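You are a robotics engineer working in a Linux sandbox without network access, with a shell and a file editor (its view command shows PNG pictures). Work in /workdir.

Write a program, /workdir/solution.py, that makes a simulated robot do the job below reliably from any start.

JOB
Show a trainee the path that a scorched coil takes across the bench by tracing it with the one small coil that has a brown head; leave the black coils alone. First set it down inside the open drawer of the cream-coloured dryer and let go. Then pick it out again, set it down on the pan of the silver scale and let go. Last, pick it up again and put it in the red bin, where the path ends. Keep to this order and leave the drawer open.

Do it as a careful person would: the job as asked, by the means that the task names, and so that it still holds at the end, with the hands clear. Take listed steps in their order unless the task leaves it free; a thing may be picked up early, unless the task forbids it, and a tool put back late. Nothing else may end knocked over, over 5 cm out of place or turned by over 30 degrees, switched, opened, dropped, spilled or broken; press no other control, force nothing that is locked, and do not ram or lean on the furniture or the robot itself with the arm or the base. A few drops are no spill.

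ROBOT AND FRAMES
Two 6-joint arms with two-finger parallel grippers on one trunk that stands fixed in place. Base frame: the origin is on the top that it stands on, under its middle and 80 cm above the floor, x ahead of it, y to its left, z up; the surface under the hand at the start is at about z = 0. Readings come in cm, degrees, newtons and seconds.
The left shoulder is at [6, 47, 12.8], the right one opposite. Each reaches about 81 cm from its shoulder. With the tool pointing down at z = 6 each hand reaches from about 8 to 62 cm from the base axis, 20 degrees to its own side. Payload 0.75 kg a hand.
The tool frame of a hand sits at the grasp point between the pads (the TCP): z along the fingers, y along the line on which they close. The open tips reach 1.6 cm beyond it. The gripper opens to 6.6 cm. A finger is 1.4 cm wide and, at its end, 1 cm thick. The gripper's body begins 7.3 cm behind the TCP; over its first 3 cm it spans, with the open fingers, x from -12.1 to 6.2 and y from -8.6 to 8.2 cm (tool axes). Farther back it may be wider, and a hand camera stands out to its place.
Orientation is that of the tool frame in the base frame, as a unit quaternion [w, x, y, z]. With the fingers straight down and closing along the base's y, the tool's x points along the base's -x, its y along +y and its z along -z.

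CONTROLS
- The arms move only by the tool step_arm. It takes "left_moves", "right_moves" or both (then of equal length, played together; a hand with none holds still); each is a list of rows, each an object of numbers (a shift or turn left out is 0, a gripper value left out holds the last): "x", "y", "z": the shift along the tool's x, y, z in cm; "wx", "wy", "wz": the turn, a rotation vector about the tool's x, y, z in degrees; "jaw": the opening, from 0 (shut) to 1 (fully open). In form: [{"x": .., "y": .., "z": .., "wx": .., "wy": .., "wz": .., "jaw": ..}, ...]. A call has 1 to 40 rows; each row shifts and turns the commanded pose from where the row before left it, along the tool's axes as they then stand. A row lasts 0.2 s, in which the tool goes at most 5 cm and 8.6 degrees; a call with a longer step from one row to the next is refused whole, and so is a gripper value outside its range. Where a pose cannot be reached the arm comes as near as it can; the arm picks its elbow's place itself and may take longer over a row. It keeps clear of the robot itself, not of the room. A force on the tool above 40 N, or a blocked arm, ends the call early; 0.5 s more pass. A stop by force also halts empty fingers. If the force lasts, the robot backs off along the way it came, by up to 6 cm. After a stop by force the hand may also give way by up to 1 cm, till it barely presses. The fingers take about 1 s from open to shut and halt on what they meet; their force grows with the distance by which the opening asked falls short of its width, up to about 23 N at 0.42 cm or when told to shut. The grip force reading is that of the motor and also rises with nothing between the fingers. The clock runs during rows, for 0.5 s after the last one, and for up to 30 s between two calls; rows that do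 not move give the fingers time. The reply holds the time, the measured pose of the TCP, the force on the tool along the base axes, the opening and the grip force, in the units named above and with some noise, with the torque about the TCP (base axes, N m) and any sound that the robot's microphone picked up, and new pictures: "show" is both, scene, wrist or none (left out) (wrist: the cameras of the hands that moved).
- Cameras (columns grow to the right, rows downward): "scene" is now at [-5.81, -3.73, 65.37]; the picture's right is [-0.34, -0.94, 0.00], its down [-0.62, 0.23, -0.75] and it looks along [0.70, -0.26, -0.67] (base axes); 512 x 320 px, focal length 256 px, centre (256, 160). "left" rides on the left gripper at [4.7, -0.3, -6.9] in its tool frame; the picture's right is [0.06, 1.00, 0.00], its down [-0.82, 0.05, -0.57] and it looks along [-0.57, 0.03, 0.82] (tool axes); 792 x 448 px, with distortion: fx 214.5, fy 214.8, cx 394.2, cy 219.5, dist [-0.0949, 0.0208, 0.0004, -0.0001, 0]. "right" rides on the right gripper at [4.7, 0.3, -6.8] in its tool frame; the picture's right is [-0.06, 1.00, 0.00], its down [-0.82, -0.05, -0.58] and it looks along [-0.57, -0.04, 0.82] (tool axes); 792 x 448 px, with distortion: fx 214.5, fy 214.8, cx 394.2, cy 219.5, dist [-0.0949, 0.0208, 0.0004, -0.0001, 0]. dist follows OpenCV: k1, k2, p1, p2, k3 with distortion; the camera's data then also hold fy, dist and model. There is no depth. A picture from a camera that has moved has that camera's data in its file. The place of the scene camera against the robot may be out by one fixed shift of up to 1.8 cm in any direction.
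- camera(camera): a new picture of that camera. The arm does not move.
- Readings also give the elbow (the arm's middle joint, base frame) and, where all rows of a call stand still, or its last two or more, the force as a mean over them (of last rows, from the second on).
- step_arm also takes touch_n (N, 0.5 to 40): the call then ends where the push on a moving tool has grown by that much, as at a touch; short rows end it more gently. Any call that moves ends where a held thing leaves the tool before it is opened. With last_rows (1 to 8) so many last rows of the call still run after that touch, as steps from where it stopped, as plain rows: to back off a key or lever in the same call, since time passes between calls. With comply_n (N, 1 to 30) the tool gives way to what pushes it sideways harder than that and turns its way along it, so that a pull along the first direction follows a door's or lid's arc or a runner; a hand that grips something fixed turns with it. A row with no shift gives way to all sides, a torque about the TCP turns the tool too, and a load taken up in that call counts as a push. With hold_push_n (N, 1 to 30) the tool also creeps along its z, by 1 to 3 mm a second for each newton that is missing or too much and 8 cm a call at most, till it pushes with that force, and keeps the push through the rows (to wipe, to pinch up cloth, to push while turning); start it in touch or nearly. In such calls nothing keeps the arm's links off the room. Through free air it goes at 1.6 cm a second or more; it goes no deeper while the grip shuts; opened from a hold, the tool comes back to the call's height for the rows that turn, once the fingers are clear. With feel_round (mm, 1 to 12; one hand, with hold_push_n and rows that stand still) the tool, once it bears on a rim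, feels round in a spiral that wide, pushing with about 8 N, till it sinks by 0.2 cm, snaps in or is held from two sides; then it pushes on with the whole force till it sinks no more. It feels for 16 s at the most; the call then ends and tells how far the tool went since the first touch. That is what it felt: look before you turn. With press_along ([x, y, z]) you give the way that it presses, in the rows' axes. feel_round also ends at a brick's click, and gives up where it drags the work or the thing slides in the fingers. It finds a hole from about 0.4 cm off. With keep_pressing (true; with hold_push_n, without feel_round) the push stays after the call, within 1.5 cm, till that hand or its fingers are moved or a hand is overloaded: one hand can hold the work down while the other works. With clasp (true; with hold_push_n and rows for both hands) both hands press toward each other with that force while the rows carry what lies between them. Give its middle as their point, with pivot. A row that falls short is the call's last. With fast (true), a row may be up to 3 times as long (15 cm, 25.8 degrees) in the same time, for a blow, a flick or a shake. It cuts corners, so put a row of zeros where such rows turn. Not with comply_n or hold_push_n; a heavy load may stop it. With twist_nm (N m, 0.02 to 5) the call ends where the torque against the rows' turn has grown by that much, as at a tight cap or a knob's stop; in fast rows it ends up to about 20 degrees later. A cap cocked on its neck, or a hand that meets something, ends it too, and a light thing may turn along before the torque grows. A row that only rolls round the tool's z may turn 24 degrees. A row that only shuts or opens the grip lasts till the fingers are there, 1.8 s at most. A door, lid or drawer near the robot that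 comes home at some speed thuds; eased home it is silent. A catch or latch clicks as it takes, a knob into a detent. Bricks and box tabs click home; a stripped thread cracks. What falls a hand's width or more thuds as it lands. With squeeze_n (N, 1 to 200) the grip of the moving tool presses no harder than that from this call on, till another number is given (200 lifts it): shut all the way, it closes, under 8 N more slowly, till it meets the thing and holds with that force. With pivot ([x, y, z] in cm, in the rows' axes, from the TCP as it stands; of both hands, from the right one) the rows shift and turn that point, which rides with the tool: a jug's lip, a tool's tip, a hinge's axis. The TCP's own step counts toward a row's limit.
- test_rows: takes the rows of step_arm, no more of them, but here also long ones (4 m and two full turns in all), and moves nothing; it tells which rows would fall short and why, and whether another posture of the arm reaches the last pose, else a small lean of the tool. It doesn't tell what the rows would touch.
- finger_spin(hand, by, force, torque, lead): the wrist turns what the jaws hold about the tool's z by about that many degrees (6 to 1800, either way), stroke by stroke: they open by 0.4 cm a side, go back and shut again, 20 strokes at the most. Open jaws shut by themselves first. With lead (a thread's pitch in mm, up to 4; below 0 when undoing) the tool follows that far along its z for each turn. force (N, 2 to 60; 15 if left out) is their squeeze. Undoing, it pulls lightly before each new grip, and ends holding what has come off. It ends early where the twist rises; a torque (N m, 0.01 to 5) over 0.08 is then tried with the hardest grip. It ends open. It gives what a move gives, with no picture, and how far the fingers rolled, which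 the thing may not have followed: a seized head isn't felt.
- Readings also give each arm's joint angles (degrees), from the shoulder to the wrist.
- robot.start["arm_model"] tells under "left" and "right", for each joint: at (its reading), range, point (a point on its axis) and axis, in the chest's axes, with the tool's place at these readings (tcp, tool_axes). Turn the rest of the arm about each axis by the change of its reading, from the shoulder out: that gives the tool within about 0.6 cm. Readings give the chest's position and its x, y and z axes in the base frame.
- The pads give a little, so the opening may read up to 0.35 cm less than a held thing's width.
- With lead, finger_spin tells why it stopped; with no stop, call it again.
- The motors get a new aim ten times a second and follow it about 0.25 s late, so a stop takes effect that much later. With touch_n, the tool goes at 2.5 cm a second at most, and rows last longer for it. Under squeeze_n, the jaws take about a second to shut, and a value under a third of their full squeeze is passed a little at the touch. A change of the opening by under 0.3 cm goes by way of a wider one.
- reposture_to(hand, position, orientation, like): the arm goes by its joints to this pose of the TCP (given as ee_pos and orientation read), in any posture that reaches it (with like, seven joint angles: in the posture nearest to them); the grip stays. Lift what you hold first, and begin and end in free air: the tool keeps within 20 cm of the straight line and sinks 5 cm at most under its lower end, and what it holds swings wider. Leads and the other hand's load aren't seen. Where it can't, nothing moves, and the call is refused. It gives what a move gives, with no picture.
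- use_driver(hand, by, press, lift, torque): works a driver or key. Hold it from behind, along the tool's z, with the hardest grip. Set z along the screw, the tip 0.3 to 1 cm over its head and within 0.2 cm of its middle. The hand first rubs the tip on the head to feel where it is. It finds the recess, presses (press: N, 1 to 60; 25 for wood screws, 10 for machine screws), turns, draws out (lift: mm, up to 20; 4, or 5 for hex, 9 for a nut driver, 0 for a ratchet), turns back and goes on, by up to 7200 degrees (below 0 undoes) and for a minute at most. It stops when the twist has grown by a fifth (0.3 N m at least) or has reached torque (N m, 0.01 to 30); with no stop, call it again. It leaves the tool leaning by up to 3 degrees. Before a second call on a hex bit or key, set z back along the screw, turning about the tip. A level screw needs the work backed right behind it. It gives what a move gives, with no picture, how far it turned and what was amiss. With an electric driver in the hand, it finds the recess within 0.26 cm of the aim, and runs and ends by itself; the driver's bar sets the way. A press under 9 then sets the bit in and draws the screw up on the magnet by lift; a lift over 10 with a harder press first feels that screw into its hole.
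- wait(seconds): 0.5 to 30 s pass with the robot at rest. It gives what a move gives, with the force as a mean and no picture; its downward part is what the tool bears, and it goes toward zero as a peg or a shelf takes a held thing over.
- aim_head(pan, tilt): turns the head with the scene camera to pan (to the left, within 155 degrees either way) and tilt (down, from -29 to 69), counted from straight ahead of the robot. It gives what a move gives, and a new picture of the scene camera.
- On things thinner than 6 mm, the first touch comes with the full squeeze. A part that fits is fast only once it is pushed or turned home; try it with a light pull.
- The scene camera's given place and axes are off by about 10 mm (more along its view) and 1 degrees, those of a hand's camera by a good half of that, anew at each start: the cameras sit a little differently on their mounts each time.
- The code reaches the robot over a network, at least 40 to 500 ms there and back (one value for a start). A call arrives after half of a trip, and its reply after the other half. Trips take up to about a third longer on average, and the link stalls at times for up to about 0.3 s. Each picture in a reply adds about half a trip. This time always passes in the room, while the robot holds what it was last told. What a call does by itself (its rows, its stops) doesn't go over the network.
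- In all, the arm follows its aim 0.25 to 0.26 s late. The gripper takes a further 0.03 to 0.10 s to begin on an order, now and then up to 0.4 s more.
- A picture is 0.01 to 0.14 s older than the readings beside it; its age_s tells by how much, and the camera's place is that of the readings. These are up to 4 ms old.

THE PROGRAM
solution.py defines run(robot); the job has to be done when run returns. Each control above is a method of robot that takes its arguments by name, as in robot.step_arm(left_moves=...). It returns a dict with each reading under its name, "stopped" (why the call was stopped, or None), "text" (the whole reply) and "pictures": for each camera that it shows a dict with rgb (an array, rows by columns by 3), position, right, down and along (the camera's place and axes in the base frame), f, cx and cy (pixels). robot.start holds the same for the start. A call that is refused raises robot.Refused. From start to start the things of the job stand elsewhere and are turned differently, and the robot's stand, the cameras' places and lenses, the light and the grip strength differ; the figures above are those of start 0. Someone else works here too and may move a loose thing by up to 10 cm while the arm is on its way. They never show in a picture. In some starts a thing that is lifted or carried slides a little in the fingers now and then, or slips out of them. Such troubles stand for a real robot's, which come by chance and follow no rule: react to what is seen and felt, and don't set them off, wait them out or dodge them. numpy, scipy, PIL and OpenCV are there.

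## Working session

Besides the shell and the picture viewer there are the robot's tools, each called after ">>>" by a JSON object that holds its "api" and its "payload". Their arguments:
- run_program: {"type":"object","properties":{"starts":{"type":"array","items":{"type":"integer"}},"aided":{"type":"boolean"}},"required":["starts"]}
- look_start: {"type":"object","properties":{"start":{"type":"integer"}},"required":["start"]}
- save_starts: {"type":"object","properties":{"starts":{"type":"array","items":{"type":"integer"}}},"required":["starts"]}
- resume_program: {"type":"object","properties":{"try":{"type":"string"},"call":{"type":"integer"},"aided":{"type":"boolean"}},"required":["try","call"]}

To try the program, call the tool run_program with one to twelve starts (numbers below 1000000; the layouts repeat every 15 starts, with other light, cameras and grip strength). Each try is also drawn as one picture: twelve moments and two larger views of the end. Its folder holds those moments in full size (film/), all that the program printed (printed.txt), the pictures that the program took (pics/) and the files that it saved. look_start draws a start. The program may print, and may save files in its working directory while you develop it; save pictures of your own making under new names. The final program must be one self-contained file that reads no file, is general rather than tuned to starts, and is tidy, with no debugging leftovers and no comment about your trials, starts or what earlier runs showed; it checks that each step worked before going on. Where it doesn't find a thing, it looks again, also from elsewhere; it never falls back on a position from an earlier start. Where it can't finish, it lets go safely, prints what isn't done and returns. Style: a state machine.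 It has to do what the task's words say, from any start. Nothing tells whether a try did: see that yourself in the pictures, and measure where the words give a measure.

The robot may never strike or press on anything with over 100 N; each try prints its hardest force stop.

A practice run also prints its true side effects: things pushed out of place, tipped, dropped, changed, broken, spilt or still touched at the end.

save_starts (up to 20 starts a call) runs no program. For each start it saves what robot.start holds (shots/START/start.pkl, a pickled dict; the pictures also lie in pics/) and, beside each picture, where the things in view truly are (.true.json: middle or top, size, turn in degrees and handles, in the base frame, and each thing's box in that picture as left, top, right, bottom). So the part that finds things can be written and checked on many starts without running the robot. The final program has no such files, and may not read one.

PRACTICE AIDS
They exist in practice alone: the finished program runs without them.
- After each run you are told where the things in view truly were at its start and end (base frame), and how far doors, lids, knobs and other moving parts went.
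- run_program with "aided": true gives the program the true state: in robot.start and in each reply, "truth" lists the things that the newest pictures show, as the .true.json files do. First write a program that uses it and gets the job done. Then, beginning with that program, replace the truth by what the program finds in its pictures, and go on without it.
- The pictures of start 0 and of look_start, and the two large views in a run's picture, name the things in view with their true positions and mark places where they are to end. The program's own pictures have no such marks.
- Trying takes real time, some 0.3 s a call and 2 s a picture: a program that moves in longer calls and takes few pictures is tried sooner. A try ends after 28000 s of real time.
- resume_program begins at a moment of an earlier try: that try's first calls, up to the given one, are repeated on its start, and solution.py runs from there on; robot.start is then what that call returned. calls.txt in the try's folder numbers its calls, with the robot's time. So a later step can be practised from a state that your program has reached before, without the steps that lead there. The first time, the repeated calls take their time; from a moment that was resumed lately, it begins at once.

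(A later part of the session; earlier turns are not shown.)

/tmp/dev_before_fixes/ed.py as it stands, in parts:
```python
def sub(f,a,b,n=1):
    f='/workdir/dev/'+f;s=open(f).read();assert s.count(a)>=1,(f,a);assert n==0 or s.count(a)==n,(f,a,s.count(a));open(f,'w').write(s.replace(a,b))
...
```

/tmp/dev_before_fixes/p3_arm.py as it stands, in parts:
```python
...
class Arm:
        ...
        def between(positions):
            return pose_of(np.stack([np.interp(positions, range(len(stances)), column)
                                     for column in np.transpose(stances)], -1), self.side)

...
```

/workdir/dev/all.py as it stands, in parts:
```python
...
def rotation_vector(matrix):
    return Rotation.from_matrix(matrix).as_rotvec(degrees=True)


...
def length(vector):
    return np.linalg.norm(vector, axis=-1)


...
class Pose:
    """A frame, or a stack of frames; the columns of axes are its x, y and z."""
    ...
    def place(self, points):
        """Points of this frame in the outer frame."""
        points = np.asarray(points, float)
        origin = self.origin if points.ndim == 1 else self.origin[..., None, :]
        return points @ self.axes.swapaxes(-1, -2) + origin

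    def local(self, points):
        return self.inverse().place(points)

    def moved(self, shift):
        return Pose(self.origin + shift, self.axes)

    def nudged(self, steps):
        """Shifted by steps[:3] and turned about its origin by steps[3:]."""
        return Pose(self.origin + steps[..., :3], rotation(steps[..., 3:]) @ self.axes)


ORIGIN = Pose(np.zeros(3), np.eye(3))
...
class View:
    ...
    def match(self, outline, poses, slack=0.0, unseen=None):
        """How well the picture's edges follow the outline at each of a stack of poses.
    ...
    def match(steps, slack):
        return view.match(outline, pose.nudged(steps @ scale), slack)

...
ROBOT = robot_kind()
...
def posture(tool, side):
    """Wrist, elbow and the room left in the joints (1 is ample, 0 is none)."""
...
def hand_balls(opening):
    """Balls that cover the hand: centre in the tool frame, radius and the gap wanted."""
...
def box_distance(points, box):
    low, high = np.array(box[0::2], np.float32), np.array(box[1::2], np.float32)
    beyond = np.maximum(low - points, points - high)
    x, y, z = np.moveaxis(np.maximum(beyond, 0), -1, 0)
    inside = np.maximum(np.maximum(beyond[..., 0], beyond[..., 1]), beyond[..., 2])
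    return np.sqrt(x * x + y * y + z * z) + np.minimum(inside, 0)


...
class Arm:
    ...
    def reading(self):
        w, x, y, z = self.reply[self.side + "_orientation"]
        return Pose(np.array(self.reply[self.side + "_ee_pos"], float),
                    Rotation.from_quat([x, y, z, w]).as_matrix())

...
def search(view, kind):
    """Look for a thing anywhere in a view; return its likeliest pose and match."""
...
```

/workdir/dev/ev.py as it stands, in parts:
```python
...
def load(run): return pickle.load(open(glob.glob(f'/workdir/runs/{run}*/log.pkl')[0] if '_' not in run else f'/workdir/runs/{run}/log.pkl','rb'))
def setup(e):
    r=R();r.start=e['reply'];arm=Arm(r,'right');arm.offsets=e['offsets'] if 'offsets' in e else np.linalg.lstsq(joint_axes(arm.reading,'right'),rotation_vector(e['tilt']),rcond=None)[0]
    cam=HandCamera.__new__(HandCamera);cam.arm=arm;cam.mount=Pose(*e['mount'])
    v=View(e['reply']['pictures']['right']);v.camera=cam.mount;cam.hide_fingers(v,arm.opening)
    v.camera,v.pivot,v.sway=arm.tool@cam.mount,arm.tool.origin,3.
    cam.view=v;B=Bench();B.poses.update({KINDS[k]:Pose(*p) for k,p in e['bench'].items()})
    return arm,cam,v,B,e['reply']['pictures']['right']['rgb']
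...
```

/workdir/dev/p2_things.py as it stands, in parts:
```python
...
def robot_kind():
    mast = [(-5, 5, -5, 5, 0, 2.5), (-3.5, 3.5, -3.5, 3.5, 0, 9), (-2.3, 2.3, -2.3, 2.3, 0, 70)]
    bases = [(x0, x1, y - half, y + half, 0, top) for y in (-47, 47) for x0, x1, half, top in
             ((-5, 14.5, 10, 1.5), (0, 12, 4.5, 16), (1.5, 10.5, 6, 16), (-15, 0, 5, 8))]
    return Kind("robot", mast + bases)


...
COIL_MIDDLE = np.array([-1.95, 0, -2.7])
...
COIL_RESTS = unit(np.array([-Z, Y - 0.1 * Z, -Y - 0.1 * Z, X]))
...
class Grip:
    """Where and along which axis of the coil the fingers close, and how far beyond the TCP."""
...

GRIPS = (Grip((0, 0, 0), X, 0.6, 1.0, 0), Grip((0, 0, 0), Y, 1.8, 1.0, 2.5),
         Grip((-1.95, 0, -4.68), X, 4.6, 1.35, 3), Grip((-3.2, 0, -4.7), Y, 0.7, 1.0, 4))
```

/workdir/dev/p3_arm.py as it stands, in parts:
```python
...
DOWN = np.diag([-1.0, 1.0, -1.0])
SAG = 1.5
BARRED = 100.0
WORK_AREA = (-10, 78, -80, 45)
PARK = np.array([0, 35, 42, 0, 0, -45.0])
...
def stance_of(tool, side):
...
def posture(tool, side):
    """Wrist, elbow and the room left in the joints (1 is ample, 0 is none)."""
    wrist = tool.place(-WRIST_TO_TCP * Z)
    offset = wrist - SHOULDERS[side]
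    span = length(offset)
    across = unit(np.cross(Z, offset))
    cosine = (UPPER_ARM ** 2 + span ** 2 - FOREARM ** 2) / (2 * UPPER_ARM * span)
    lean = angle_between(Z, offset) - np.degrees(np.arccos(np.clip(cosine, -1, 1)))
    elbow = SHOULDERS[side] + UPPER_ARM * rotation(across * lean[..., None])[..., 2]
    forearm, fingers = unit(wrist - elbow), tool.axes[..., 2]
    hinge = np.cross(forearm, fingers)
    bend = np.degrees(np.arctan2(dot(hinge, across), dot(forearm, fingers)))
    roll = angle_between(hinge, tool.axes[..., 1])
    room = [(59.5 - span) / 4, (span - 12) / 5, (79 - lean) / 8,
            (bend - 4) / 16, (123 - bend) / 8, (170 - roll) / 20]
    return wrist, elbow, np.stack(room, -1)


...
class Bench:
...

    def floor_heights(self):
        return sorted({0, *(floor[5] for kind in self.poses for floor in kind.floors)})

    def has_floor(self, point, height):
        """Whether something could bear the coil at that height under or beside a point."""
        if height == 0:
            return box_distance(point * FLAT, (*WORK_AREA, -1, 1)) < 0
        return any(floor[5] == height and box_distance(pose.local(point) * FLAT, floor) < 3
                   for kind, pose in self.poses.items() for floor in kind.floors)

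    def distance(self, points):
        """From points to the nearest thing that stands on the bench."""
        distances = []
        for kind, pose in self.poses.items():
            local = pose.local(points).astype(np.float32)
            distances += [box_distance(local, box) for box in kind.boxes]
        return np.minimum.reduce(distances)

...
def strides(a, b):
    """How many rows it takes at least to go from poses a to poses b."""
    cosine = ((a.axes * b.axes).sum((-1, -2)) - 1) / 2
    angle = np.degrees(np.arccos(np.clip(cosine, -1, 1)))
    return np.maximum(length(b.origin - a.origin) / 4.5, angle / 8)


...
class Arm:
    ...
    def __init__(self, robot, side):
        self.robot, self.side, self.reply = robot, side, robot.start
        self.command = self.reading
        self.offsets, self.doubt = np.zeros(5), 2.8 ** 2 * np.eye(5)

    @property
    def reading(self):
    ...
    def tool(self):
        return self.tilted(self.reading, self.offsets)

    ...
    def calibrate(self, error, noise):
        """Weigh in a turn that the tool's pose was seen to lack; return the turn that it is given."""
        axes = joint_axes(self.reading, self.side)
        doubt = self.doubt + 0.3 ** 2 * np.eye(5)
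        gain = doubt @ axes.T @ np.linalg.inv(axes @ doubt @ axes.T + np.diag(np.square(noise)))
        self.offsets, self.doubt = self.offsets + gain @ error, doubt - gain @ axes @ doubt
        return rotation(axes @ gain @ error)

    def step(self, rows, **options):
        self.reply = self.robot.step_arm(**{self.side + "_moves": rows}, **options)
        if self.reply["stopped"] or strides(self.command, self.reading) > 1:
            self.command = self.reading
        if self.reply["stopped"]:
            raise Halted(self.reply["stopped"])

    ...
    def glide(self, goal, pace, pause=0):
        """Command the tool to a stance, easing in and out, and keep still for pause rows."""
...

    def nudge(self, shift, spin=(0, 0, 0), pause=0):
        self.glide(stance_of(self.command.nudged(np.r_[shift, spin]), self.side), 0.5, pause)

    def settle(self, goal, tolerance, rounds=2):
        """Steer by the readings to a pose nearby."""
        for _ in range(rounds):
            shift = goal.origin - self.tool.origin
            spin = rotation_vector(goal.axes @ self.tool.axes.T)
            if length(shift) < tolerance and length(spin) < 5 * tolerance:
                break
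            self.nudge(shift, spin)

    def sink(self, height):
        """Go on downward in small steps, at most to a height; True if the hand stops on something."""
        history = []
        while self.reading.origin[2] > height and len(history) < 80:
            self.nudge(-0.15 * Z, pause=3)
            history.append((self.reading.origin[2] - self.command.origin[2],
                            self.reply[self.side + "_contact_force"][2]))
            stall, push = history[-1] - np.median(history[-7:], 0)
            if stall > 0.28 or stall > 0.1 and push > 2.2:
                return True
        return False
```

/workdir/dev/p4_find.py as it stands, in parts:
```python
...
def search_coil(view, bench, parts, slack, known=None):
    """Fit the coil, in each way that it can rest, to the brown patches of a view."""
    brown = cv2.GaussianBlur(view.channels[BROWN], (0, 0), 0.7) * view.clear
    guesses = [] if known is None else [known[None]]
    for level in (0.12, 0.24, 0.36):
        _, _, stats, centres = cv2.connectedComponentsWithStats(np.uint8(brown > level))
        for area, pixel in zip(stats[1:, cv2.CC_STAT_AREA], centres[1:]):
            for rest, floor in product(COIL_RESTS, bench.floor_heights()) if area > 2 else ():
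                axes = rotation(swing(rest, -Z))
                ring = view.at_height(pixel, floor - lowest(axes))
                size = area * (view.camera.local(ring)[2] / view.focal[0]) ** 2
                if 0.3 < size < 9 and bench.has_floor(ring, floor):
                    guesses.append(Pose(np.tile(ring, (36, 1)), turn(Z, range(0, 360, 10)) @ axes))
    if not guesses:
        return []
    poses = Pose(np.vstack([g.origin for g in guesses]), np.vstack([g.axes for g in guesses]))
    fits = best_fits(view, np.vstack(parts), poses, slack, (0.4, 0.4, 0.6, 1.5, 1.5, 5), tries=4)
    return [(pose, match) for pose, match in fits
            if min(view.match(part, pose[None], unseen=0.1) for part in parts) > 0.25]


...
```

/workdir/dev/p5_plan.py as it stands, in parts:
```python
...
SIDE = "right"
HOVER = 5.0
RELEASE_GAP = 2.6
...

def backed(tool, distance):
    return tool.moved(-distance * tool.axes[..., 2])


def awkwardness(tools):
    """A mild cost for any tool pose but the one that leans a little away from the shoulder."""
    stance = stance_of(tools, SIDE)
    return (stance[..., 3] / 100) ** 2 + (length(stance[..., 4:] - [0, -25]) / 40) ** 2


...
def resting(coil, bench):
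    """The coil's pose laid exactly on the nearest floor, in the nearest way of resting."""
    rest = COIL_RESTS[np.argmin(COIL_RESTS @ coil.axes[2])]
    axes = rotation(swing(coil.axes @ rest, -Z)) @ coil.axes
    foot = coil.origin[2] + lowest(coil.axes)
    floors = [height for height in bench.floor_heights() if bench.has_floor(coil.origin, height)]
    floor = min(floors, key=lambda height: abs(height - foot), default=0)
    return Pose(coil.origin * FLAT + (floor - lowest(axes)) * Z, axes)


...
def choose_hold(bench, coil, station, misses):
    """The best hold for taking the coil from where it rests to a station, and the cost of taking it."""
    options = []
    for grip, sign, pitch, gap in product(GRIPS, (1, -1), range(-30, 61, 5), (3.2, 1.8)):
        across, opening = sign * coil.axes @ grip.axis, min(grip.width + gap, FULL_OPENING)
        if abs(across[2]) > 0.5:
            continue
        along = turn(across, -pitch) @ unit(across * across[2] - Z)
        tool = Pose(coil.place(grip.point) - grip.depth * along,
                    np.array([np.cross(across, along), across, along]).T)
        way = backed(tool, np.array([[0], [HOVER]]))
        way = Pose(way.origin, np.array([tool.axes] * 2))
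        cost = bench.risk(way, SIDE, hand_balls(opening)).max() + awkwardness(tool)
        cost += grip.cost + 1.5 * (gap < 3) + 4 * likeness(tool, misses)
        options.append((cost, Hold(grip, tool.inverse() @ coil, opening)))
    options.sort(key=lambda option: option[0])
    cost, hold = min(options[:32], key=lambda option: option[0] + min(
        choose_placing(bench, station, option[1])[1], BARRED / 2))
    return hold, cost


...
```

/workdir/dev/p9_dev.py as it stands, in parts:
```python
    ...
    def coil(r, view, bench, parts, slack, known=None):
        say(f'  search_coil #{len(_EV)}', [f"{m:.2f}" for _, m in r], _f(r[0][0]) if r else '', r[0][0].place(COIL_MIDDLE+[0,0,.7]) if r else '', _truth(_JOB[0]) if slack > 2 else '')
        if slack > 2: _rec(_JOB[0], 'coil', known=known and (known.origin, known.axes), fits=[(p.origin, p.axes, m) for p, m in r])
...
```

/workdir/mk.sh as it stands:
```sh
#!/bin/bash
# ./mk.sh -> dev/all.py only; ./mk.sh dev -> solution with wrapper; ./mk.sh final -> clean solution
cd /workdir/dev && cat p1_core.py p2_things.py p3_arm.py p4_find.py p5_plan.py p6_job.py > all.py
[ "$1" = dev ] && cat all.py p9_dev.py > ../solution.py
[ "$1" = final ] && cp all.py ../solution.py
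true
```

View /workdir/start0/pics/000_scene.png

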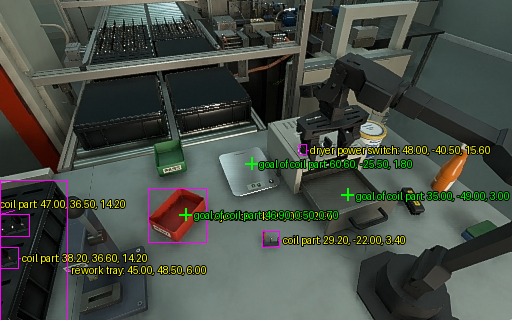

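```bash
cd /workdir && cat > t31.py <<'E'
import re,glob,sys,numpy as np
for f in sorted(glob.glob(f'runs/{sys.argv[1]}_*/trace.txt')):
    L=open(f).read().split('\n');cur=[];leg=None;prev=None
    for l in L:
        m=re.match(r'== (\w+) leg (\d)',l)
        if m: st,leg=m.groups()
        m=re.match(r'\s+step n=(\d+) t \S+ at \[(.*?)\] err \[(.*?)\] rot .* F \[(.*?)\] op (\S+)',l)
        if m:
            n=int(m[1]);p,e,F=[np.array(eval(m[i])) for i in (2,3,4)]
            row=(n,p,e,F)
            if n==4 and st=='set_down':
                if not cur: cur=[prev]
                cur.append(row)
            else:
                if len(cur)>2:
                    print(f[9:-10],leg,f"r{np.hypot(cur[-1][1][0]-6,cur[-1][1][1]+47):.0f}",'lag',' '.join(f'{r[2][2]:.1f}' for r in cur[:1]+cur[-5:]),'| F',' '.join(f'{r[3][2]:.0f}' for r in cur),f'| open dz {p[2]-cur[-1][1][2]:.1f} F {F[2]:.0f}')
                cur=[]
            prev=row
E
python t31.py 010
```

```text
start0 0 r30 lag 0.4 0.3 0.3 0.3 0.4 0.5 | F 6 6 5 7 6 5 5 5 5 6 11 | open dz -0.2 F 4
start0 1 r59 lag 0.4 0.3 0.4 0.3 0.4 0.6 | F 5 6 4 5 5 4 3 4 5 5 9 8 | open dz -0.2 F 5
start0 2 r63 lag 0.3 0.2 0.2 0.1 0.2 0.4 | F 5 5 4 5 4 4 5 4 6 5 10 | open dz -0.5 F 4
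start11 0 r29 lag 0.4 0.4 0.4 0.4 0.4 0.5 | F 6 6 6 7 6 6 6 6 7 9 10 | open dz -0.2 F 6
start11 1 r46 lag 0.5 0.5 0.4 0.5 0.5 0.6 | F 6 7 7 6 7 6 4 6 5 5 5 7 8 | open dz -0.0 F 3
start11 2 r60 lag -2.3 -1.9 -1.9 -1.9 -1.8 -1.6 | F 1 0 2 1 2 2 2 | open dz -0.0 F 2
start12 0 r30 lag 2.3 2.3 2.3 2.3 2.4 2.5 | F 8 7 7 7 7 8 7 7 7 9 11 | open dz 0.0 F 2
start12 1 r31 lag 2.5 2.4 2.4 2.4 2.5 2.6 | F 7 8 8 7 7 8 9 13 | open dz 0.0 F -1
start12 2 r54 lag 2.3 2.0 2.0 2.1 2.2 2.3 | F 6 5 6 6 6 6 5 5 5 8 8 | open dz 0.0 F 1
start13 0 r29 lag 0.4 0.4 0.4 0.4 0.5 0.6 | F 7 6 6 6 7 7 7 7 6 7 9 11 | open dz -0.2 F 6
start13 1 r33 lag 0.7 0.5 0.5 0.5 0.6 0.7 | F 6 6 6 7 7 7 9 10 | open dz -0.2 F 6
start13 2 r45 lag 0.3 0.2 0.2 0.2 0.3 0.4 | F 6 6 6 6 6 5 4 5 6 6 10 | open dz -0.2 F 4
start2 0 r30 lag 0.6 0.4 0.5 0.4 0.5 0.6 | F 8 7 7 8 8 8 8 8 8 8 9 10 | open dz -0.1 F 8
start2 1 r39 lag 0.5 0.5 0.5 0.5 0.6 0.7 | F 8 6 7 7 6 7 9 10 | open dz -0.2 F 6
start2 2 r35 lag 0.4 0.3 0.3 0.3 0.3 0.5 | F 8 8 8 7 9 10 | open dz -0.2 F 7
start31 0 r29 lag 0.4 0.3 0.3 0.3 0.4 0.5 | F 7 7 6 6 7 6 6 7 6 9 14 | open dz -0.2 F 5
start31 1 r35 lag 0.6 0.5 0.4 0.4 0.5 0.6 | F 7 6 6 7 7 7 7 7 7 8 7 10 | open dz -0.2 F 7
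start31 2 r42 lag -0.1 0.4 0.4 0.5 0.5 0.6 | F 3 4 5 6 5 6 6 6 5 6 5 6 5 5 5 5 5 5 6 5 7 7 8 | open dz -0.2 F 5
start33 0 r30 lag 0.5 0.5 0.5 0.4 0.5 0.6 | F 7 6 8 8 11 | open dz -0.0 F 2
start33 1 r56 lag 0.5 0.5 0.6 0.5 0.6 0.7 | F 6 4 6 6 6 7 6 8 10 | open dz 0.0 F 0
start33 2 r69 lag -1.4 -1.3 -1.1 -1.0 -0.8 -0.7 | F 6 3 5 6 7 8 | open dz 0.1 F -4
start35 0 r30 lag 0.4 0.2 0.2 0.3 0.2 0.4 | F 6 7 7 7 6 8 6 6 6 6 8 10 | open dz -0.2 F 7
start35 1 r44 lag 0.5 0.4 0.4 0.3 0.4 0.5 | F 6 6 7 6 6 5 6 5 4 5 5 6 9 | open dz -0.2 F 6
start35 2 r48 lag 0.3 0.2 0.2 0.2 0.2 0.3 | F 5 5 5 8 6 6 6 5 6 9 | open dz -0.3 F 5
start4 0 r32 lag 0.6 0.5 0.6 0.5 0.6 0.7 | F 7 8 6 6 6 8 6 7 8 7 10 12 | open dz -0.2 F 6
start4 1 r45 lag 0.5 0.3 0.3 0.4 0.5 0.6 | F 5 6 6 5 7 7 7 6 6 9 11 | open dz -0.2 F 5
start4 2 r63 lag -2.1 -2.2 -2.1 -2.0 -1.9 -1.7 | F 2 1 -0 1 0 2 | open dz 6.7 F -9
start4 2 r63 lag -2.0 -2.0 -1.8 -1.7 -1.5 -1.3 | F 2 1 2 1 0 2 | open dz 6.1 F -9
start4 2 r63 lag -2.2 -2.1 -2.2 -2.2 -2.0 -1.9 | F 1 1 2 1 1 1 | open dz -0.3 F -3
start6 0 r30 lag 0.5 0.4 0.3 0.3 0.4 0.6 | F 6 6 6 7 6 8 6 6 6 6 10 11 12 | open dz 0.0 F 4
start6 1 r54 lag 0.6 0.4 0.4 0.4 0.3 0.5 | F 5 5 6 4 2 5 6 4 5 7 8 | open dz 0.0 F 1
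start6 2 r63 lag -1.4 -1.2 -1.1 -1.1 -1.0 -0.9 | F 2 2 1 1 3 3 6 | open dz -0.2 F 2
start7 0 r29 lag 0.3 0.4 0.3 0.3 0.4 0.6 | F 8 5 6 6 8 7 6 8 11 | open dz -0.3 F 2
start7 1 r46 lag 0.4 0.3 0.4 0.4 0.3 0.5 | F 5 5 6 6 6 5 5 5 6 7 8 | open dz -0.1 F 5
start7 2 r57 lag 0.1 0.1 0.1 0.1 0.1 0.2 | F 5 5 6 6 4 5 5 5 5 7 8 | open dz -0.2 F 4
start8 0 r30 lag 0.6 0.5 0.6 0.5 0.5 0.7 | F 7 7 5 7 7 7 7 7 7 9 14 | open dz -0.2 F 6
```

```bash
cd /workdir && head -32 runs/010_start12/trace.txt | cut -c1-210 | grep -v search; sed -n 1,8p runs/010_start12/calls.txt | cut -c1-400; grep -h 'step n' runs/010_*/trace.txt | python -c "
import sys,re,numpy as np
for l in sys.stdin:
    m=re.search(r'err \[(.*?)\] rot \[(.*?)\]',l);e=np.array(eval(m[1]));r=np.array(m[2].split(),float)
    if np.linalg.norm(e)>3.6 or np.linalg.norm(r)>5: print(l.strip()[:200])
"
```

```text
== clear_view leg 0 t 0.0 call 0 stance [ 35.7  26.6  34.  -35.7  -0.1   0.5] op 6.6 TRUE [9.4, -31.5, 3.4] -117.0 0
      step n=9 t 3.0 at [27.81, -31.37, 45.85] err [0.19, 0.09, -0.15] rot [-0.4  0.4 -0.2] F [7.3, 1.8, 14.7] op 6.6  
      step n=8 t 5.3 at [40.6, -47.02, 42.08] err [-0.4, -0.02, 0.08] rot [ 0.5 -0.1  0.2] F [-2.3, 0.6, 3.5] op 6.6  
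== survey leg 0 t 5.3 call 2 stance [ -0.   34.6  42.1   0.    0.6 -45.1] op 6.6 TRUE [9.4, -31.5, 3.4] -117.0 0
== find_coil leg 0 t 5.3 call 4 stance [ -0.   34.6  42.1   0.    0.6 -45.1] op 6.6 TRUE [9.4, -31.5, 3.4] -117.0 0
  hold 0.6 3.8 cost 2.6 [  82.4   14.1    6.2 -109.6  -23.6    8.4] -> 0.0 tilt 0 [ -8.6  29.6  10.8   6.7   2.9 -24.8]
  vantage [  98.4   16.4   17.6 -105.6  -24.1    6.7]
      step n=19 t 33.0 at [3.76, -30.58, 17.88] err [0.16, 0.18, 0.25] rot [ 0.6 -0.2  0. ] F [1.3, 2.5, 3.3] op 6.6  
      step n=1 t 33.9 at [3.73, -30.63, 17.79] err [0.13, 0.13, 0.16] rot [ 0.6 -0.3  0. ] F [1.1, 2.8, 4.2] op 6.6  
== check leg 0 t 33.9 call 6 stance [  97.9   16.5   17.8 -105.2  -24.5    5.9] op 6.6 TRUE [9.4, -31.5, 3.4] -117.0 0
== approach leg 0 t 33.9 call 6 stance [  97.9   16.5   17.8 -105.2  -24.5    5.9] op 6.6 TRUE [9.4, -31.5, 3.4] -117.0 0
  hold 0.6 3.8 cost 2.2 [  82.4   14.9    6.3 -107.4  -19.1    6. ] -> 0.0 tilt 0 [ -8.6  29.7  10.8   6.7   2.3 -19.9]
      step n=2 t 40.4 at [3.78, -30.75, 17.71] err [0.18, 0.01, 0.08] rot [ 0.3 -0.5 -0. ] F [-1.1, 1.0, 3.3] op 3.76  
      step n=4 t 42.3 at [5.9, -31.21, 12.9] err [0.1, 0.13, 0.28] rot [ 0.5 -0.7  0.4] F [-1.2, -0.1, 6.7] op 3.76  
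      step n=1 t 43.2 at [5.92, -31.24, 12.85] err [0.12, 0.1, 0.23] rot [ 0.4 -0.7  0.2] F [-2.5, -0.2, 6.5] op 3.76  
      step n=2 t 46.4 at [6.6, -31.84, 10.86] err [0.07, 0.11, 0.38] rot [ 0.4 -0.8  0.3] F [-1.6, 0.6, 7.4] op 3.76  
      step n=1 t 47.3 at [6.62, -31.87, 10.8] err [0.09, 0.08, 0.32] rot [ 0.4 -0.8  0.3] F [-2.1, -0.4, 6.7] op 3.76  
1 3.0 s step_arm
2 5.3 s step_arm
3 6.6 s aim_head
4 8.4 s aim_head
5 33.0 s step_arm
6 33.9 s step_arm
7 40.4 s step_arm
8 42.3 s step_arm
```

```bash
cd /workdir && sed -n 33,75p runs/010_start12/trace.txt | cut -c1-190 | grep -v search_coil; python - <<'E'
import pickle
L=pickle.load(open('runs/010_start12/log.pkl','rb'))
for e in L['events'][4:7]: print(e['what'],e['reply']['text'][:900],'\n')
E
```

```text
      step n=3 t 50.9 at [7.5, -32.33, 8.0] err [0.03, 0.08, 0.34] rot [ 0.5 -0.5 -0.2] F [-2.5, 0.1, 7.3] op 3.76  
      step n=1 t 51.8 at [7.51, -32.35, 7.96] err [0.04, 0.06, 0.3] rot [ 0.5 -0.5 -0.1] F [-1.7, 0.3, 7.1] op 3.76  
      step n=2 t 55.7 at [7.82, -32.42, 7.17] err [-0.31, 0.29, 1.28] rot [ 0.4 -0.4 -0.3] F [-2.4, 0.5, 7.2] op 3.76  [('right hand out of reach, approached as far as the arm can', "row 2 (
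      step n=1 t 56.6 at [7.83, -32.45, 7.13] err [-0.65, 0.48, 2.22] rot [ 0.4 -0.3 -0.5] F [-2.5, 0.4, 7.4] op 3.76  [('right hand out of reach, approached as far as the arm can', "row 1 (
== grasp leg 0 t 56.6 call 15 stance [  82.8   14.7    7.1 -108.7  -18.4    4.9] op 3.76 TRUE [9.4, -31.5, 3.4] -117.0 0
      step n=1 t 57.5 at [7.83, -32.46, 7.12] err [-0.65, 0.47, 2.21] rot [ 0.5 -0.4 -0.4] F [-2.5, -0.2, 6.8] op 3.76  
      step n=2 t 62.0 at [7.94, -32.53, 7.07] err [-0.54, 0.4, 2.16] rot [ 0.3 -0.4 -0.5] F [-0.8, -3.3, 4.3] op 0.6  
      step n=4 t 63.5 at [8.06, -32.8, 11.32] err [-0.42, 0.13, 1.41] rot [-0.9 -0.7 -0.5] F [-0.4, 1.2, -9.3] op 0.6  
== carry leg 0 t 63.5 call 18 stance [  81.7   14.3   11.3 -107.4  -19.1    5.7] op 0.6 TRUE [9.5, -31.9, 7.6] -116.0 1
  vantage [ -5.6  23.2  25.3   3.7   1.3 -20.1]
      step n=8 t 66.4 at [7.3, -32.61, 27.0] err [-0.76, 0.19, 1.66] rot [ 0.5 -0.4 -0.5] F [4.0, -5.8, -9.8] op 0.6  
      step n=15 t 70.1 at [28.27, -49.09, 27.3] err [-0.81, 0.19, 1.96] rot [ 0.4  0.4 -0.7] F [6.4, 1.6, 9.2] op 0.6  
      step n=1 t 71.0 at [28.27, -49.1, 27.28] err [-0.81, 0.18, 1.94] rot [ 0.4  0.4 -0.7] F [6.6, 0.6, 8.2] op 0.6  
  held #5 0.36 [-0.1 -0.   2. ] was [-0.1 -0.   2. ] turn [ 0.2  0.9 -0.1] now [ 29.  -49.1  25.4] yaw -93 tilt 1 old [ 29.1 -49.1  25.4] yaw -93 tilt 1 TRUE [28.6, -46.9, 23.4] -92.0 2
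  locate #6 dryer's drawer 0.40 sup 0.50 [ 34.8 -49.7   0.3] yaw -0 tilt 3 lean [ 1.3 -3.   0. ] was [ 35.8 -49.5   1.5] yaw -2 tilt 0 offsets [0. 0. 0. 0. 0.]
== set_down leg 0 t 71.0 call 21 stance [ -5.4  22.4  27.3   1.    2.  -22.3] op 0.6 TRUE [28.6, -46.9, 23.4] -92.0 2
      step n=6 t 77.4 at [34.28, -51.09, 19.1] err [-0.96, 0.17, 2.28] rot [ 0.4 -0.4 -0.3] F [1.5, 2.5, 7.0] op 0.6  
      step n=1 t 78.3 at [34.29, -51.1, 19.05] err [-0.95, 0.16, 2.23] rot [ 0.4 -0.4 -0.3] F [0.0, 2.0, 6.2] op 0.6  
  held #7 0.39 [0.  0.  2.2] was [-0.1 -0.   2. ] turn [-0.1 -1.2 -0.5] now [ 35.  -51.1  17. ] yaw -91 tilt 2 old [ 35.1 -51.1  17.2] yaw -92 tilt 1 TRUE [34.4, -49.0, 15.2] -90.0 2
  locate #8 dryer's drawer 0.39 sup 0.59 [ 36.6 -49.3   0.2] yaw -2 tilt 3 lean [ 0.3  3.1 -0. ] was [ 36.1 -49.3   0.6] yaw -2 tilt 0 offsets [-0.7 -1.3  1.1 -1.3  1.1]
      step n=4 t 85.4 at [35.33, -51.21, 13.99] err [-0.82, 0.09, 2.41] rot [ 0.5 -0.1 -0.6] F [0.0, -0.9, 7.3] op 0.6  
      step n=2 t 86.5 at [35.21, -51.08, 11.5] err [-0.8, 0.16, 2.3] rot [ 0.6 -0.1 -0.7] F [0.7, -2.1, 7.9] op 0.6  
      step n=4 t 88.0 at [35.19, -51.08, 11.29] err [-0.82, 0.16, 2.24] rot [ 0.6 -0.1 -0.7] F [0.3, -1.4, 7.1] op 0.6  
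      step n=4 t 89.5 at [35.18, -51.08, 11.11] err [-0.83, 0.16, 2.21] rot [ 0.6 -0.1 -0.8] F [1.4, -1.6, 6.7] op 0.6  
      step n=4 t 91.0 at [35.21, -51.04, 11.03] err [-0.8, 0.2, 2.28] rot [ 0.7 -0.1 -0.6] F [0.7, 0.0, 7.3] op 0.6  
      step n=4 t 92.6 at [35.21, -51.03, 10.82] err [-0.8, 0.21, 2.22] rot [ 0.7 -0.1 -0.6] F [0.3, 0.3, 7.2] op 0.6  
      step n=4 t 94.1 at [35.22, -51.05, 10.73] err [-0.79, 0.19, 2.28] rot [ 0.7 -0.1 -0.6] F [0.5, -0.7, 7.9] op 0.6  
      step n=4 t 95.6 at [35.23, -51.06, 10.64] err [-0.78, 0.18, 2.34] rot [ 0.7 -0.1 -0.6] F [0.7, -0.4, 7.3] op 0.6  
      step n=4 t 97.1 at [35.25, -51.05, 10.47] err [-0.76, 0.19, 2.32] rot [ 0.7 -0.3 -0.6] F [0.5, 0.0, 7.4] op 0.6  
      step n=4 t 98.6 at [35.24, -51.03, 10.26] err [-0.77, 0.21, 2.26] rot [ 0.7 -0.1 -0.6] F [2.0, 0.3, 7.0] op 0.6  
      step n=4 t 100.1 at [35.24, -51.03, 10.23] err [-0.77, 0.21, 2.38] rot [ 0.8 -0.3 -0.6] F [3.4, -0.6, 8.8] op 0.6  
      step n=4 t 101.6 at [35.34, -51.05, 10.21] err [-0.67, 0.19, 2.51] rot [ 0.7 -0.5 -0.7] F [1.2, -1.1, 10.8] op 0.6  
      step n=2 t 103.9 at [35.35, -51.08, 10.23] err [-0.66, 0.16, 2.53] rot [ 0.9 -0.6 -0.7] F [0.3, -0.2, 1.5] op 3.18  
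      step n=5 t 105.6 at [33.65, -51.02, 15.49] err [-0.95, 0.19, 1.05] rot [ 0.8  1.4 -0.3] F [1.8, 1.1, -9.2] op 3.18  
== find_coil leg 0 t 105.6 call 37 stance [ -8.3  27.9  15.5   6.9   2.6 -18.5] op 3.18 TRUE [35.5, -49.0, 6.4] -89.0 0
  hold 0.6 3.8 cost 0.0 [ -7.8  30.1   9.3   5.9   2.  -19.9] -> 0.0 tilt 0 [ -8.   29.9   9.4   6.4   2.2 -19.9]
  vantage [ -4.6  26.4  21.1   3.2   1.4 -18.6]
      step n=3 t 111.1 at [31.47, -49.04, 22.25] err [-0.85, 0.08, 1.1] rot [ 0.6  1.1 -0.5] F [2.1, -2.4, -8.8] op 3.18  
      step n=1 t 112.0 at [31.42, -49.01, 22.37] err [-0.9, 0.11, 1.22] rot [ 0.6  1.1 -0.4] F [1.8, -2.5, -8.0] op 3.18  
== check leg 0 t 112.0 call 39 stance [ -4.5  25.5  22.4   2.7   1.7 -17.5] op 3.18 TRUE [35.5, -49.0, 6.4] -89.0 0
coil time: 57.5
left_ee_pos: [39.59, 46.93, 20.44]
left_orientation: [-0.005, 0.0, 1.0, 0.002]
left_contact_force: [-0.2, -0.7, -1.1]
left_mean force: [-0.02, 0.11, 0.28]
left_moment: [-0.03, -0.02, -0.01]
left_opening: 6.55
left_grasp_force: 0.1
left_joint angles: [0.2, -3.9, 0.0, 99.1, -0.2, 85.3, 0.2]
left_elbow: [9.94, 47.18, 43.12]
right_ee_pos: [7.83, -32.46, 7.12]
right_orientation: [0.164, 0.22, 0.961, -0.025]
right_contact_force: [-2.5, -0.2, 6.8]
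right_mean force: [-2.41, -0.53, 6.96]
right_moment: [-0.4, -0.07, -0.12]
right_opening: 3.76
right_grasp_force: 0.1
right_joint angles: [104.0, -25.7, 0.0, 148.9, -16.4, 69.0, 137.3]
right_elbow: [7.49, -54.22, 42.57]
right joints allow a turn about the tool's z of: [0.0, 0.0]
chest position: [0.01, 0.0, 12.79]
chest axes: [[1.0, 0.0, 0.0], [0.0, 1.0, 0.0], [0.0, 0.0, 1.0]]
head pan, tilt: [10.1, 55.0] 

held time: 71.0
left_ee_pos: [39.59, 46.93, 20.44]
left_orientation: [-0.005, 0.0, 1.0, 0.002]
left_contact_force: [-0.1, -0.2, -0.9]
left_mean force: [0.06, 0.12, 0.21]
left_moment: [0.0, 0.0, 0.02]
left_opening: 6.55
left_grasp_force: 0.1
left_joint angles: [0.2, -3.9, 0.0, 99.1, -0.2, 85.3, 0.2]
left_elbow: [9.94, 47.18, 43.12]
right_ee_pos: [28.27, -49.1, 27.28]
right_orientation: [0.171, 0.023, 0.985, -0.001]
right_contact_force: [6.6, 0.6, 8.2]
right_mean force: [6.42, 1.63, 8.38]
right_moment: [-0.03, 0.44, -0.07]
right_opening: 0.6
right_grasp_force: 14.2
right_joint angles: [-7.2, -37.9, 0.0, 116.5, 1.9, 81.9, -4.5]
right_elbow: [-7.56, -45.29, 39.86]
right joints allow a turn about the tool's z of: [180.0, -170.0]
chest position: [0.01, 0.0, 12.79]
chest axes: [[1.0, 0.0, 0.0], [0.0, 1.0, 0.0], [0.0, 0.0, 1.0]]
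head pan, tilt: [10.1, 55.0] 

locate time: 71.0
left_ee_pos: [39.59, 46.93, 20.44]
left_orientation: [-0.005, 0.0, 1.0, 0.002]
left_contact_force: [-0.1, -0.2, -0.9]
left_mean force: [0.06, 0.12, 0.21]
left_moment: [0.0, 0.0, 0.02]
left_opening: 6.55
left_grasp_force: 0.1
left_joint angles: [0.2, -3.9, 0.0, 99.1, -0.2, 85.3, 0.2]
left_elbow: [9.94, 47.18, 43.12]
right_ee_pos: [28.27, -49.1, 27.28]
right_orientation: [0.171, 0.023, 0.985, -0.001]
right_contact_force: [6.6, 0.6, 8.2]
right_mean force: [6.42, 1.63, 8.38]
right_moment: [-0.03, 0.44, -0.07]
right_opening: 0.6
right_grasp_force: 14.2
right_joint angles: [-7.2, -37.9, 0.0, 116.5, 1.9, 81.9, -4.5]
right_elbow: [-7.56, -45.29, 39.86]
right joints allow a turn about the tool's z of: [180.0, -170.0]
chest position: [0.01, 0.0, 12.79]
chest axes: [[1.0, 0.0, 0.0], [0.0, 1.0, 0.0], [0.0, 0.0, 1.0]]
head pan, tilt: [10.1, 55.0] 
```

```bash
cd /workdir && grep -h 'out of reach' runs/*/trace.txt | cut -c1-900 | head -20; grep -l 'out of reach' runs/*/trace.txt; python - <<'E'
import pickle
L=pickle.load(open('runs/010_start12/log.pkl','rb'))
m=L['start']['arm_model']['right']
print(m)
E
```

```text
      step n=2 t 55.7 at [7.82, -32.42, 7.17] err [-0.31, 0.29, 1.28] rot [ 0.4 -0.4 -0.3] F [-2.4, 0.5, 7.2] op 3.76  [('right hand out of reach, approached as far as the arm can', "row 2 (row 2: the arm would meet the robot's body; short by 0.9 cm and 0.0 degrees)")]
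      step n=1 t 56.6 at [7.83, -32.45, 7.13] err [-0.65, 0.48, 2.22] rot [ 0.4 -0.3 -0.5] F [-2.5, 0.4, 7.4] op 3.76  [('right hand out of reach, approached as far as the arm can', "row 1 (row 1: the arm would meet the robot's body; short by 1.0 cm and 0.0 degrees)")]
runs/010_start12/trace.txt
{'at': [35.73, -13.61, 0.0, 83.0, -0.03, 111.11, 35.64], 'range': [[-175.0, 175.0], [-104.0, 70.0], [0.0, 0.0], [2.0, 178.0], [-175.0, 175.0], [-105.0, 126.0], [-175.0, 175.0]], 'point': [[6.0, -47.0, -4.8], [6.0, -47.0, 0.0], [6.0, -47.0, 0.0], [4.97, -47.74, 30.56], [20.16, -36.81, 37.6], [27.76, -31.34, 41.12], [27.69, -31.4, 30.65]], 'axis': [[0.0, 0.0, 1.0], [-0.584, 0.8118, 0.0], [0.0, 0.0, 0.0], [-0.584, 0.8118, 0.0], [0.7598, 0.5466, 0.352], [-0.5838, 0.8119, -0.0005], [-0.0068, -0.0054, -1.0]], 'slides': [False, False, False, False, False, False, False], 'tcp': [27.63, -31.45, 21.15], 'tool_axes': [[-1.0, -0.0006, 0.006], [-0.0007, 1.0, -0.0054], [-0.006, -0.0054, -1.0]]}
```

```bash
cd /workdir && ./mk.sh && cat > t32.py <<'E'
import sys;sys.path.insert(0,'dev')
from ev import *
E=load('010_start12')['events'];arm,cam,v,B,rgb=setup(E[4])
t=arm.reading.moved(-0.35*Z);b=hand_balls(3.76);c=t.place(b[:,:3])
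for box in ROBOT.boxes:
    g=box_distance(c,box)-b[:,3];i=g.argmin();print(box,round(g[i],2),b[i],c[i])
print(posture(t,'right'))
E
python t32.py; cat t16.py
```

```text
(-5, 5, -5, 5, 0, 2.5) 21.2 [ 1.6  6.6 -9.3  2.3  2.5] [  6.5 -24.7  15.2]
(-3.5, 3.5, -3.5, 3.5, 0, 9) 20.01 [ 1.6  6.6 -9.3  2.3  2.5] [  6.5 -24.7  15.2]
(-2.3, 2.3, -2.3, 2.3, 0, 70) 20.51 [ 1.6  6.6 -9.3  2.3  2.5] [  6.5 -24.7  15.2]
(-5, 14.5, -57, -37, 0, 1.5) 4.29 [ 0.  -2.3  1.1  0.5  0.5] [  7.2 -34.6   5.7]
(0, 12, -51.5, -42.5, 0, 16) 2.24 [-1.6 -6.6 -9.3  2.3  2.5] [  3.5 -38.   15.9]
(1.5, 10.5, -53, -41, 0, 16) 0.74 [-1.6 -6.6 -9.3  2.3  2.5] [  3.5 -38.   15.9]
(-15, 0, -52, -42, 0, 8) 6.1 [ 0.  -4.1 -5.   2.5  1.5] [  4.5 -35.5  11.4]
(-5, 14.5, 37, 57, 0, 1.5) 60.93 [ 1.6  6.6 -9.3  2.3  2.5] [  6.5 -24.7  15.2]
(0, 12, 42.5, 51.5, 0, 16) 64.93 [ 1.6  6.6 -9.3  2.3  2.5] [  6.5 -24.7  15.2]
(1.5, 10.5, 41, 53, 0, 16) 63.43 [ 1.6  6.6 -9.3  2.3  2.5] [  6.5 -24.7  15.2]
(-15, 0, 42, 52, 0, 8) 65.12 [ 1.6  6.6 -9.3  2.3  2.5] [  6.5 -24.7  15.2]
(array([  1.7, -30.1,  25.7]), array([  7.8, -54.1,  42.5]), array([ 9.5,  1.9, 11.6,  4. ,  7. ,  1.6]))
import sys,time;sys.path.insert(0,'dev')
from data import *
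from dims import tp
from all import *
np.set_printoptions(precision=0)
for s in range(14):
    S=pickle.load(open(f'shots/{s}/start.pkl','rb'))
    T=None
    for k,(st,_) in surveys().items():
        if k%15==s: T=st['truth']
    B=Bench();B.poses.update(zip(STATIONS,[tp(T,'dryer drawer tray',90),tp(T,'parts scale pan',90),tp(T,'reject bin')]))
    coil=tp(T,'coil part')
    if coil is None or None in B.poses.values(): print(s,'missing');continue
    coil=coil@Pose(np.array([1.95,0,5.33]),np.eye(3))
    for st in STATIONS:
        t0=time.time();h,c=choose_hold(B,resting(coil,B),st,[]);p,c2=choose_placing(B,st,h)
        g=coil@h.coil.inverse();coil=B.poses[st]@p;pl=coil@h.coil.inverse()
        v=choose_vantage(B,B.poses[st].origin+(st.floors[0][5]+1)*Z,28,pl.axes,h.balls(),[])
        t1=time.time();r=B.route(g.moved(4*Z),v,SIDE,h.balls(),True)
        print(s,st.name[:5],h.grip.width,f'{h.opening:.1f} {c:.1f}',stance_of(g,SIDE),f'-> {c2:.1f}',stance_of(pl,SIDE),'van',stance_of(v,SIDE),'top',r[:,2].max().round(),r[2:4,1],f'{t1-t0:.1f} {time.time()-t1:.1f}')
```

```bash
cd /workdir && PYTHONPATH=dev python - <<'E'
from ed import *
sub('p2_things.py','((-5, 14.5, 10, 1.5), (0, 12, 4.5, 16), (1.5, 10.5, 6, 16), (-15, 0, 5, 8))','((-5, 14.5, 10, 1.5), (-0.5, 12.5, 5, 17), (0.5, 11.5, 7, 17), (-15, 0, 5, 8))')
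sub('p2_things.py','GRIPS = (Grip((0, 0, 0), X, 0.6, 1.0, 0), Grip((0, 0, 0), Y, 1.8, 1.0, 2.5),','GRIPS = (Grip((0, 0, 0.6), X, 0.6, 0.9, 0), Grip((0, 0, 0), Y, 1.8, 1.0, 2.5),')
sub('p3_arm.py','room = [(59.5 - span) / 4,','room = [(59.5 - span) / 12,')
between('p3_arm.py','    def floor_heights(self):','    def distance(self, points):','''    def floors(self):
        """Each floor as a box, with the pose of the thing that it belongs to."""
        return [((*WORK_AREA, -1, 0), ORIGIN),
                *((floor, pose) for kind, pose in self.poses.items() for floor in kind.floors)]

    def floors_at(self, point, doubt=2.5):
        """The heights of the floors that could bear the coil at a point that may be off by doubt."""
        gaps = [(floor[5], box_distance(pose.local(point), (*floor[:4], -999, 999)))
                for floor, pose in self.floors()]
        cover = max((height for height, gap in gaps if gap < -doubt), default=0)
        return {height for height, gap in gaps if gap < doubt and height >= cover}

''')
sub('p3_arm.py','''        self.offsets, self.doubt = np.zeros(5), 2.8 ** 2 * np.eye(5)
''','''        self.offsets, self.doubt = np.zeros(5), 2.8 ** 2 * np.eye(5)
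        self.drags = [6.0]        # the friction that shows as a push while the hand sinks freely
''')
between('p3_arm.py','        gain = doubt @ axes.T','        self.offsets, self.doubt = self.offsets + gain','''        scatter = axes @ doubt @ axes.T + np.diag(np.square(noise))
        surprise = error @ np.linalg.solve(scatter, error)
        gain = doubt @ axes.T @ np.linalg.inv(scatter * max(1, surprise / 6))
''')
sub('p3_arm.py','''        if self.reply["stopped"] or strides(self.command, self.reading) > 1:
''','''        fell_short = "out of reach" in self.reply["text"] or strides(self.command, self.reading) > 1
        if self.reply["stopped"] or fell_short:
''')
between('p3_arm.py','    def nudge(self, shift',None,'''    def nudge(self, shift, spin=(0, 0, 0), pause=0):
        self.glide(stance_of(self.command.nudged(np.r_[shift, spin]), self.side), 0.2, pause)

    def settle(self, goal, tolerance):
        """Steer by the readings to a pose nearby."""
        for _ in range(3):
            shift = goal.origin - self.tool.origin
            spin = rotation_vector(goal.axes @ self.tool.axes.T)
            if length(shift) < tolerance and length(spin) < 5 * tolerance:
                break
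            self.nudge(shift, spin)

    def sink(self, height):
        """Go down in small steps, at most to a height; True if something bears the hand before that."""
        stall = 0.0
        while self.reading.origin[2] > height + SINK_STEP / 2 and stall < 5:
            before = self.reading.origin[2]
            self.nudge(-SINK_STEP * Z, pause=3)
            way, push = before - self.reading.origin[2], self.reply[self.side + "_contact_force"][2]
            stall += SINK_STEP - way
            if way > SINK_STEP / 2 and push < np.median(self.drags) + 3 * TOUCH:
                stall = 0.0
                self.drags.append(push)
            elif push > np.median(self.drags) + TOUCH:
                self.nudge(max(stall, 0) * Z)
                return True
        return False
''')
sub('p3_arm.py','''SAG = 1.5
''','''SAG = 1.5
SINK_STEP, TOUCH = 0.2, 4.0
''')
sub('p4_find.py','''    guesses = [] if known is None else [known[None]]
''','''    heights = {floor[5] for floor, _ in bench.floors()}
    guesses = [] if known is None else [known[None]]
''')
sub('p4_find.py','product(COIL_RESTS, bench.floor_heights())','product(COIL_RESTS, heights)')
sub('p4_find.py','bench.has_floor(ring, floor)','floor in bench.floors_at(ring)')
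sub('p5_plan.py','''    floors = [height for height in bench.floor_heights() if bench.has_floor(coil.origin, height)]
    floor = min(floors, key=lambda height: abs(height - foot), default=0)
''','''    floor = min(bench.floors_at(coil.place(COIL_MIDDLE)), key=lambda height: abs(height - foot), default=0)
''')
between('p5_plan.py','def backed(tool','def awkwardness','')
sub('p5_plan.py','''        way = backed(tool, np.array([[0], [HOVER]]))
        way = Pose(way.origin, np.array([tool.axes] * 2))
''','''        way = Pose(tool.origin + np.outer([0, 2, HOVER], Z), np.array([tool.axes] * 3))
''')
sub('p5_plan.py','HOVER = 5.0','HOVER = 6.5')
E
grep -n 'floor_heights\|has_floor\|backed' dev/p*.py
```

```text
dev/p6_job.py:115:        self.move_to(backed(self.coil @ self.chosen.coil.inverse(), HOVER + 2))
dev/p6_job.py:123:            self.arm.settle(backed(self.coil @ self.chosen.coil.inverse(), back), tolerance)
dev/p6_job.py:228:        floor = max(height for height in self.bench.floor_heights()
```

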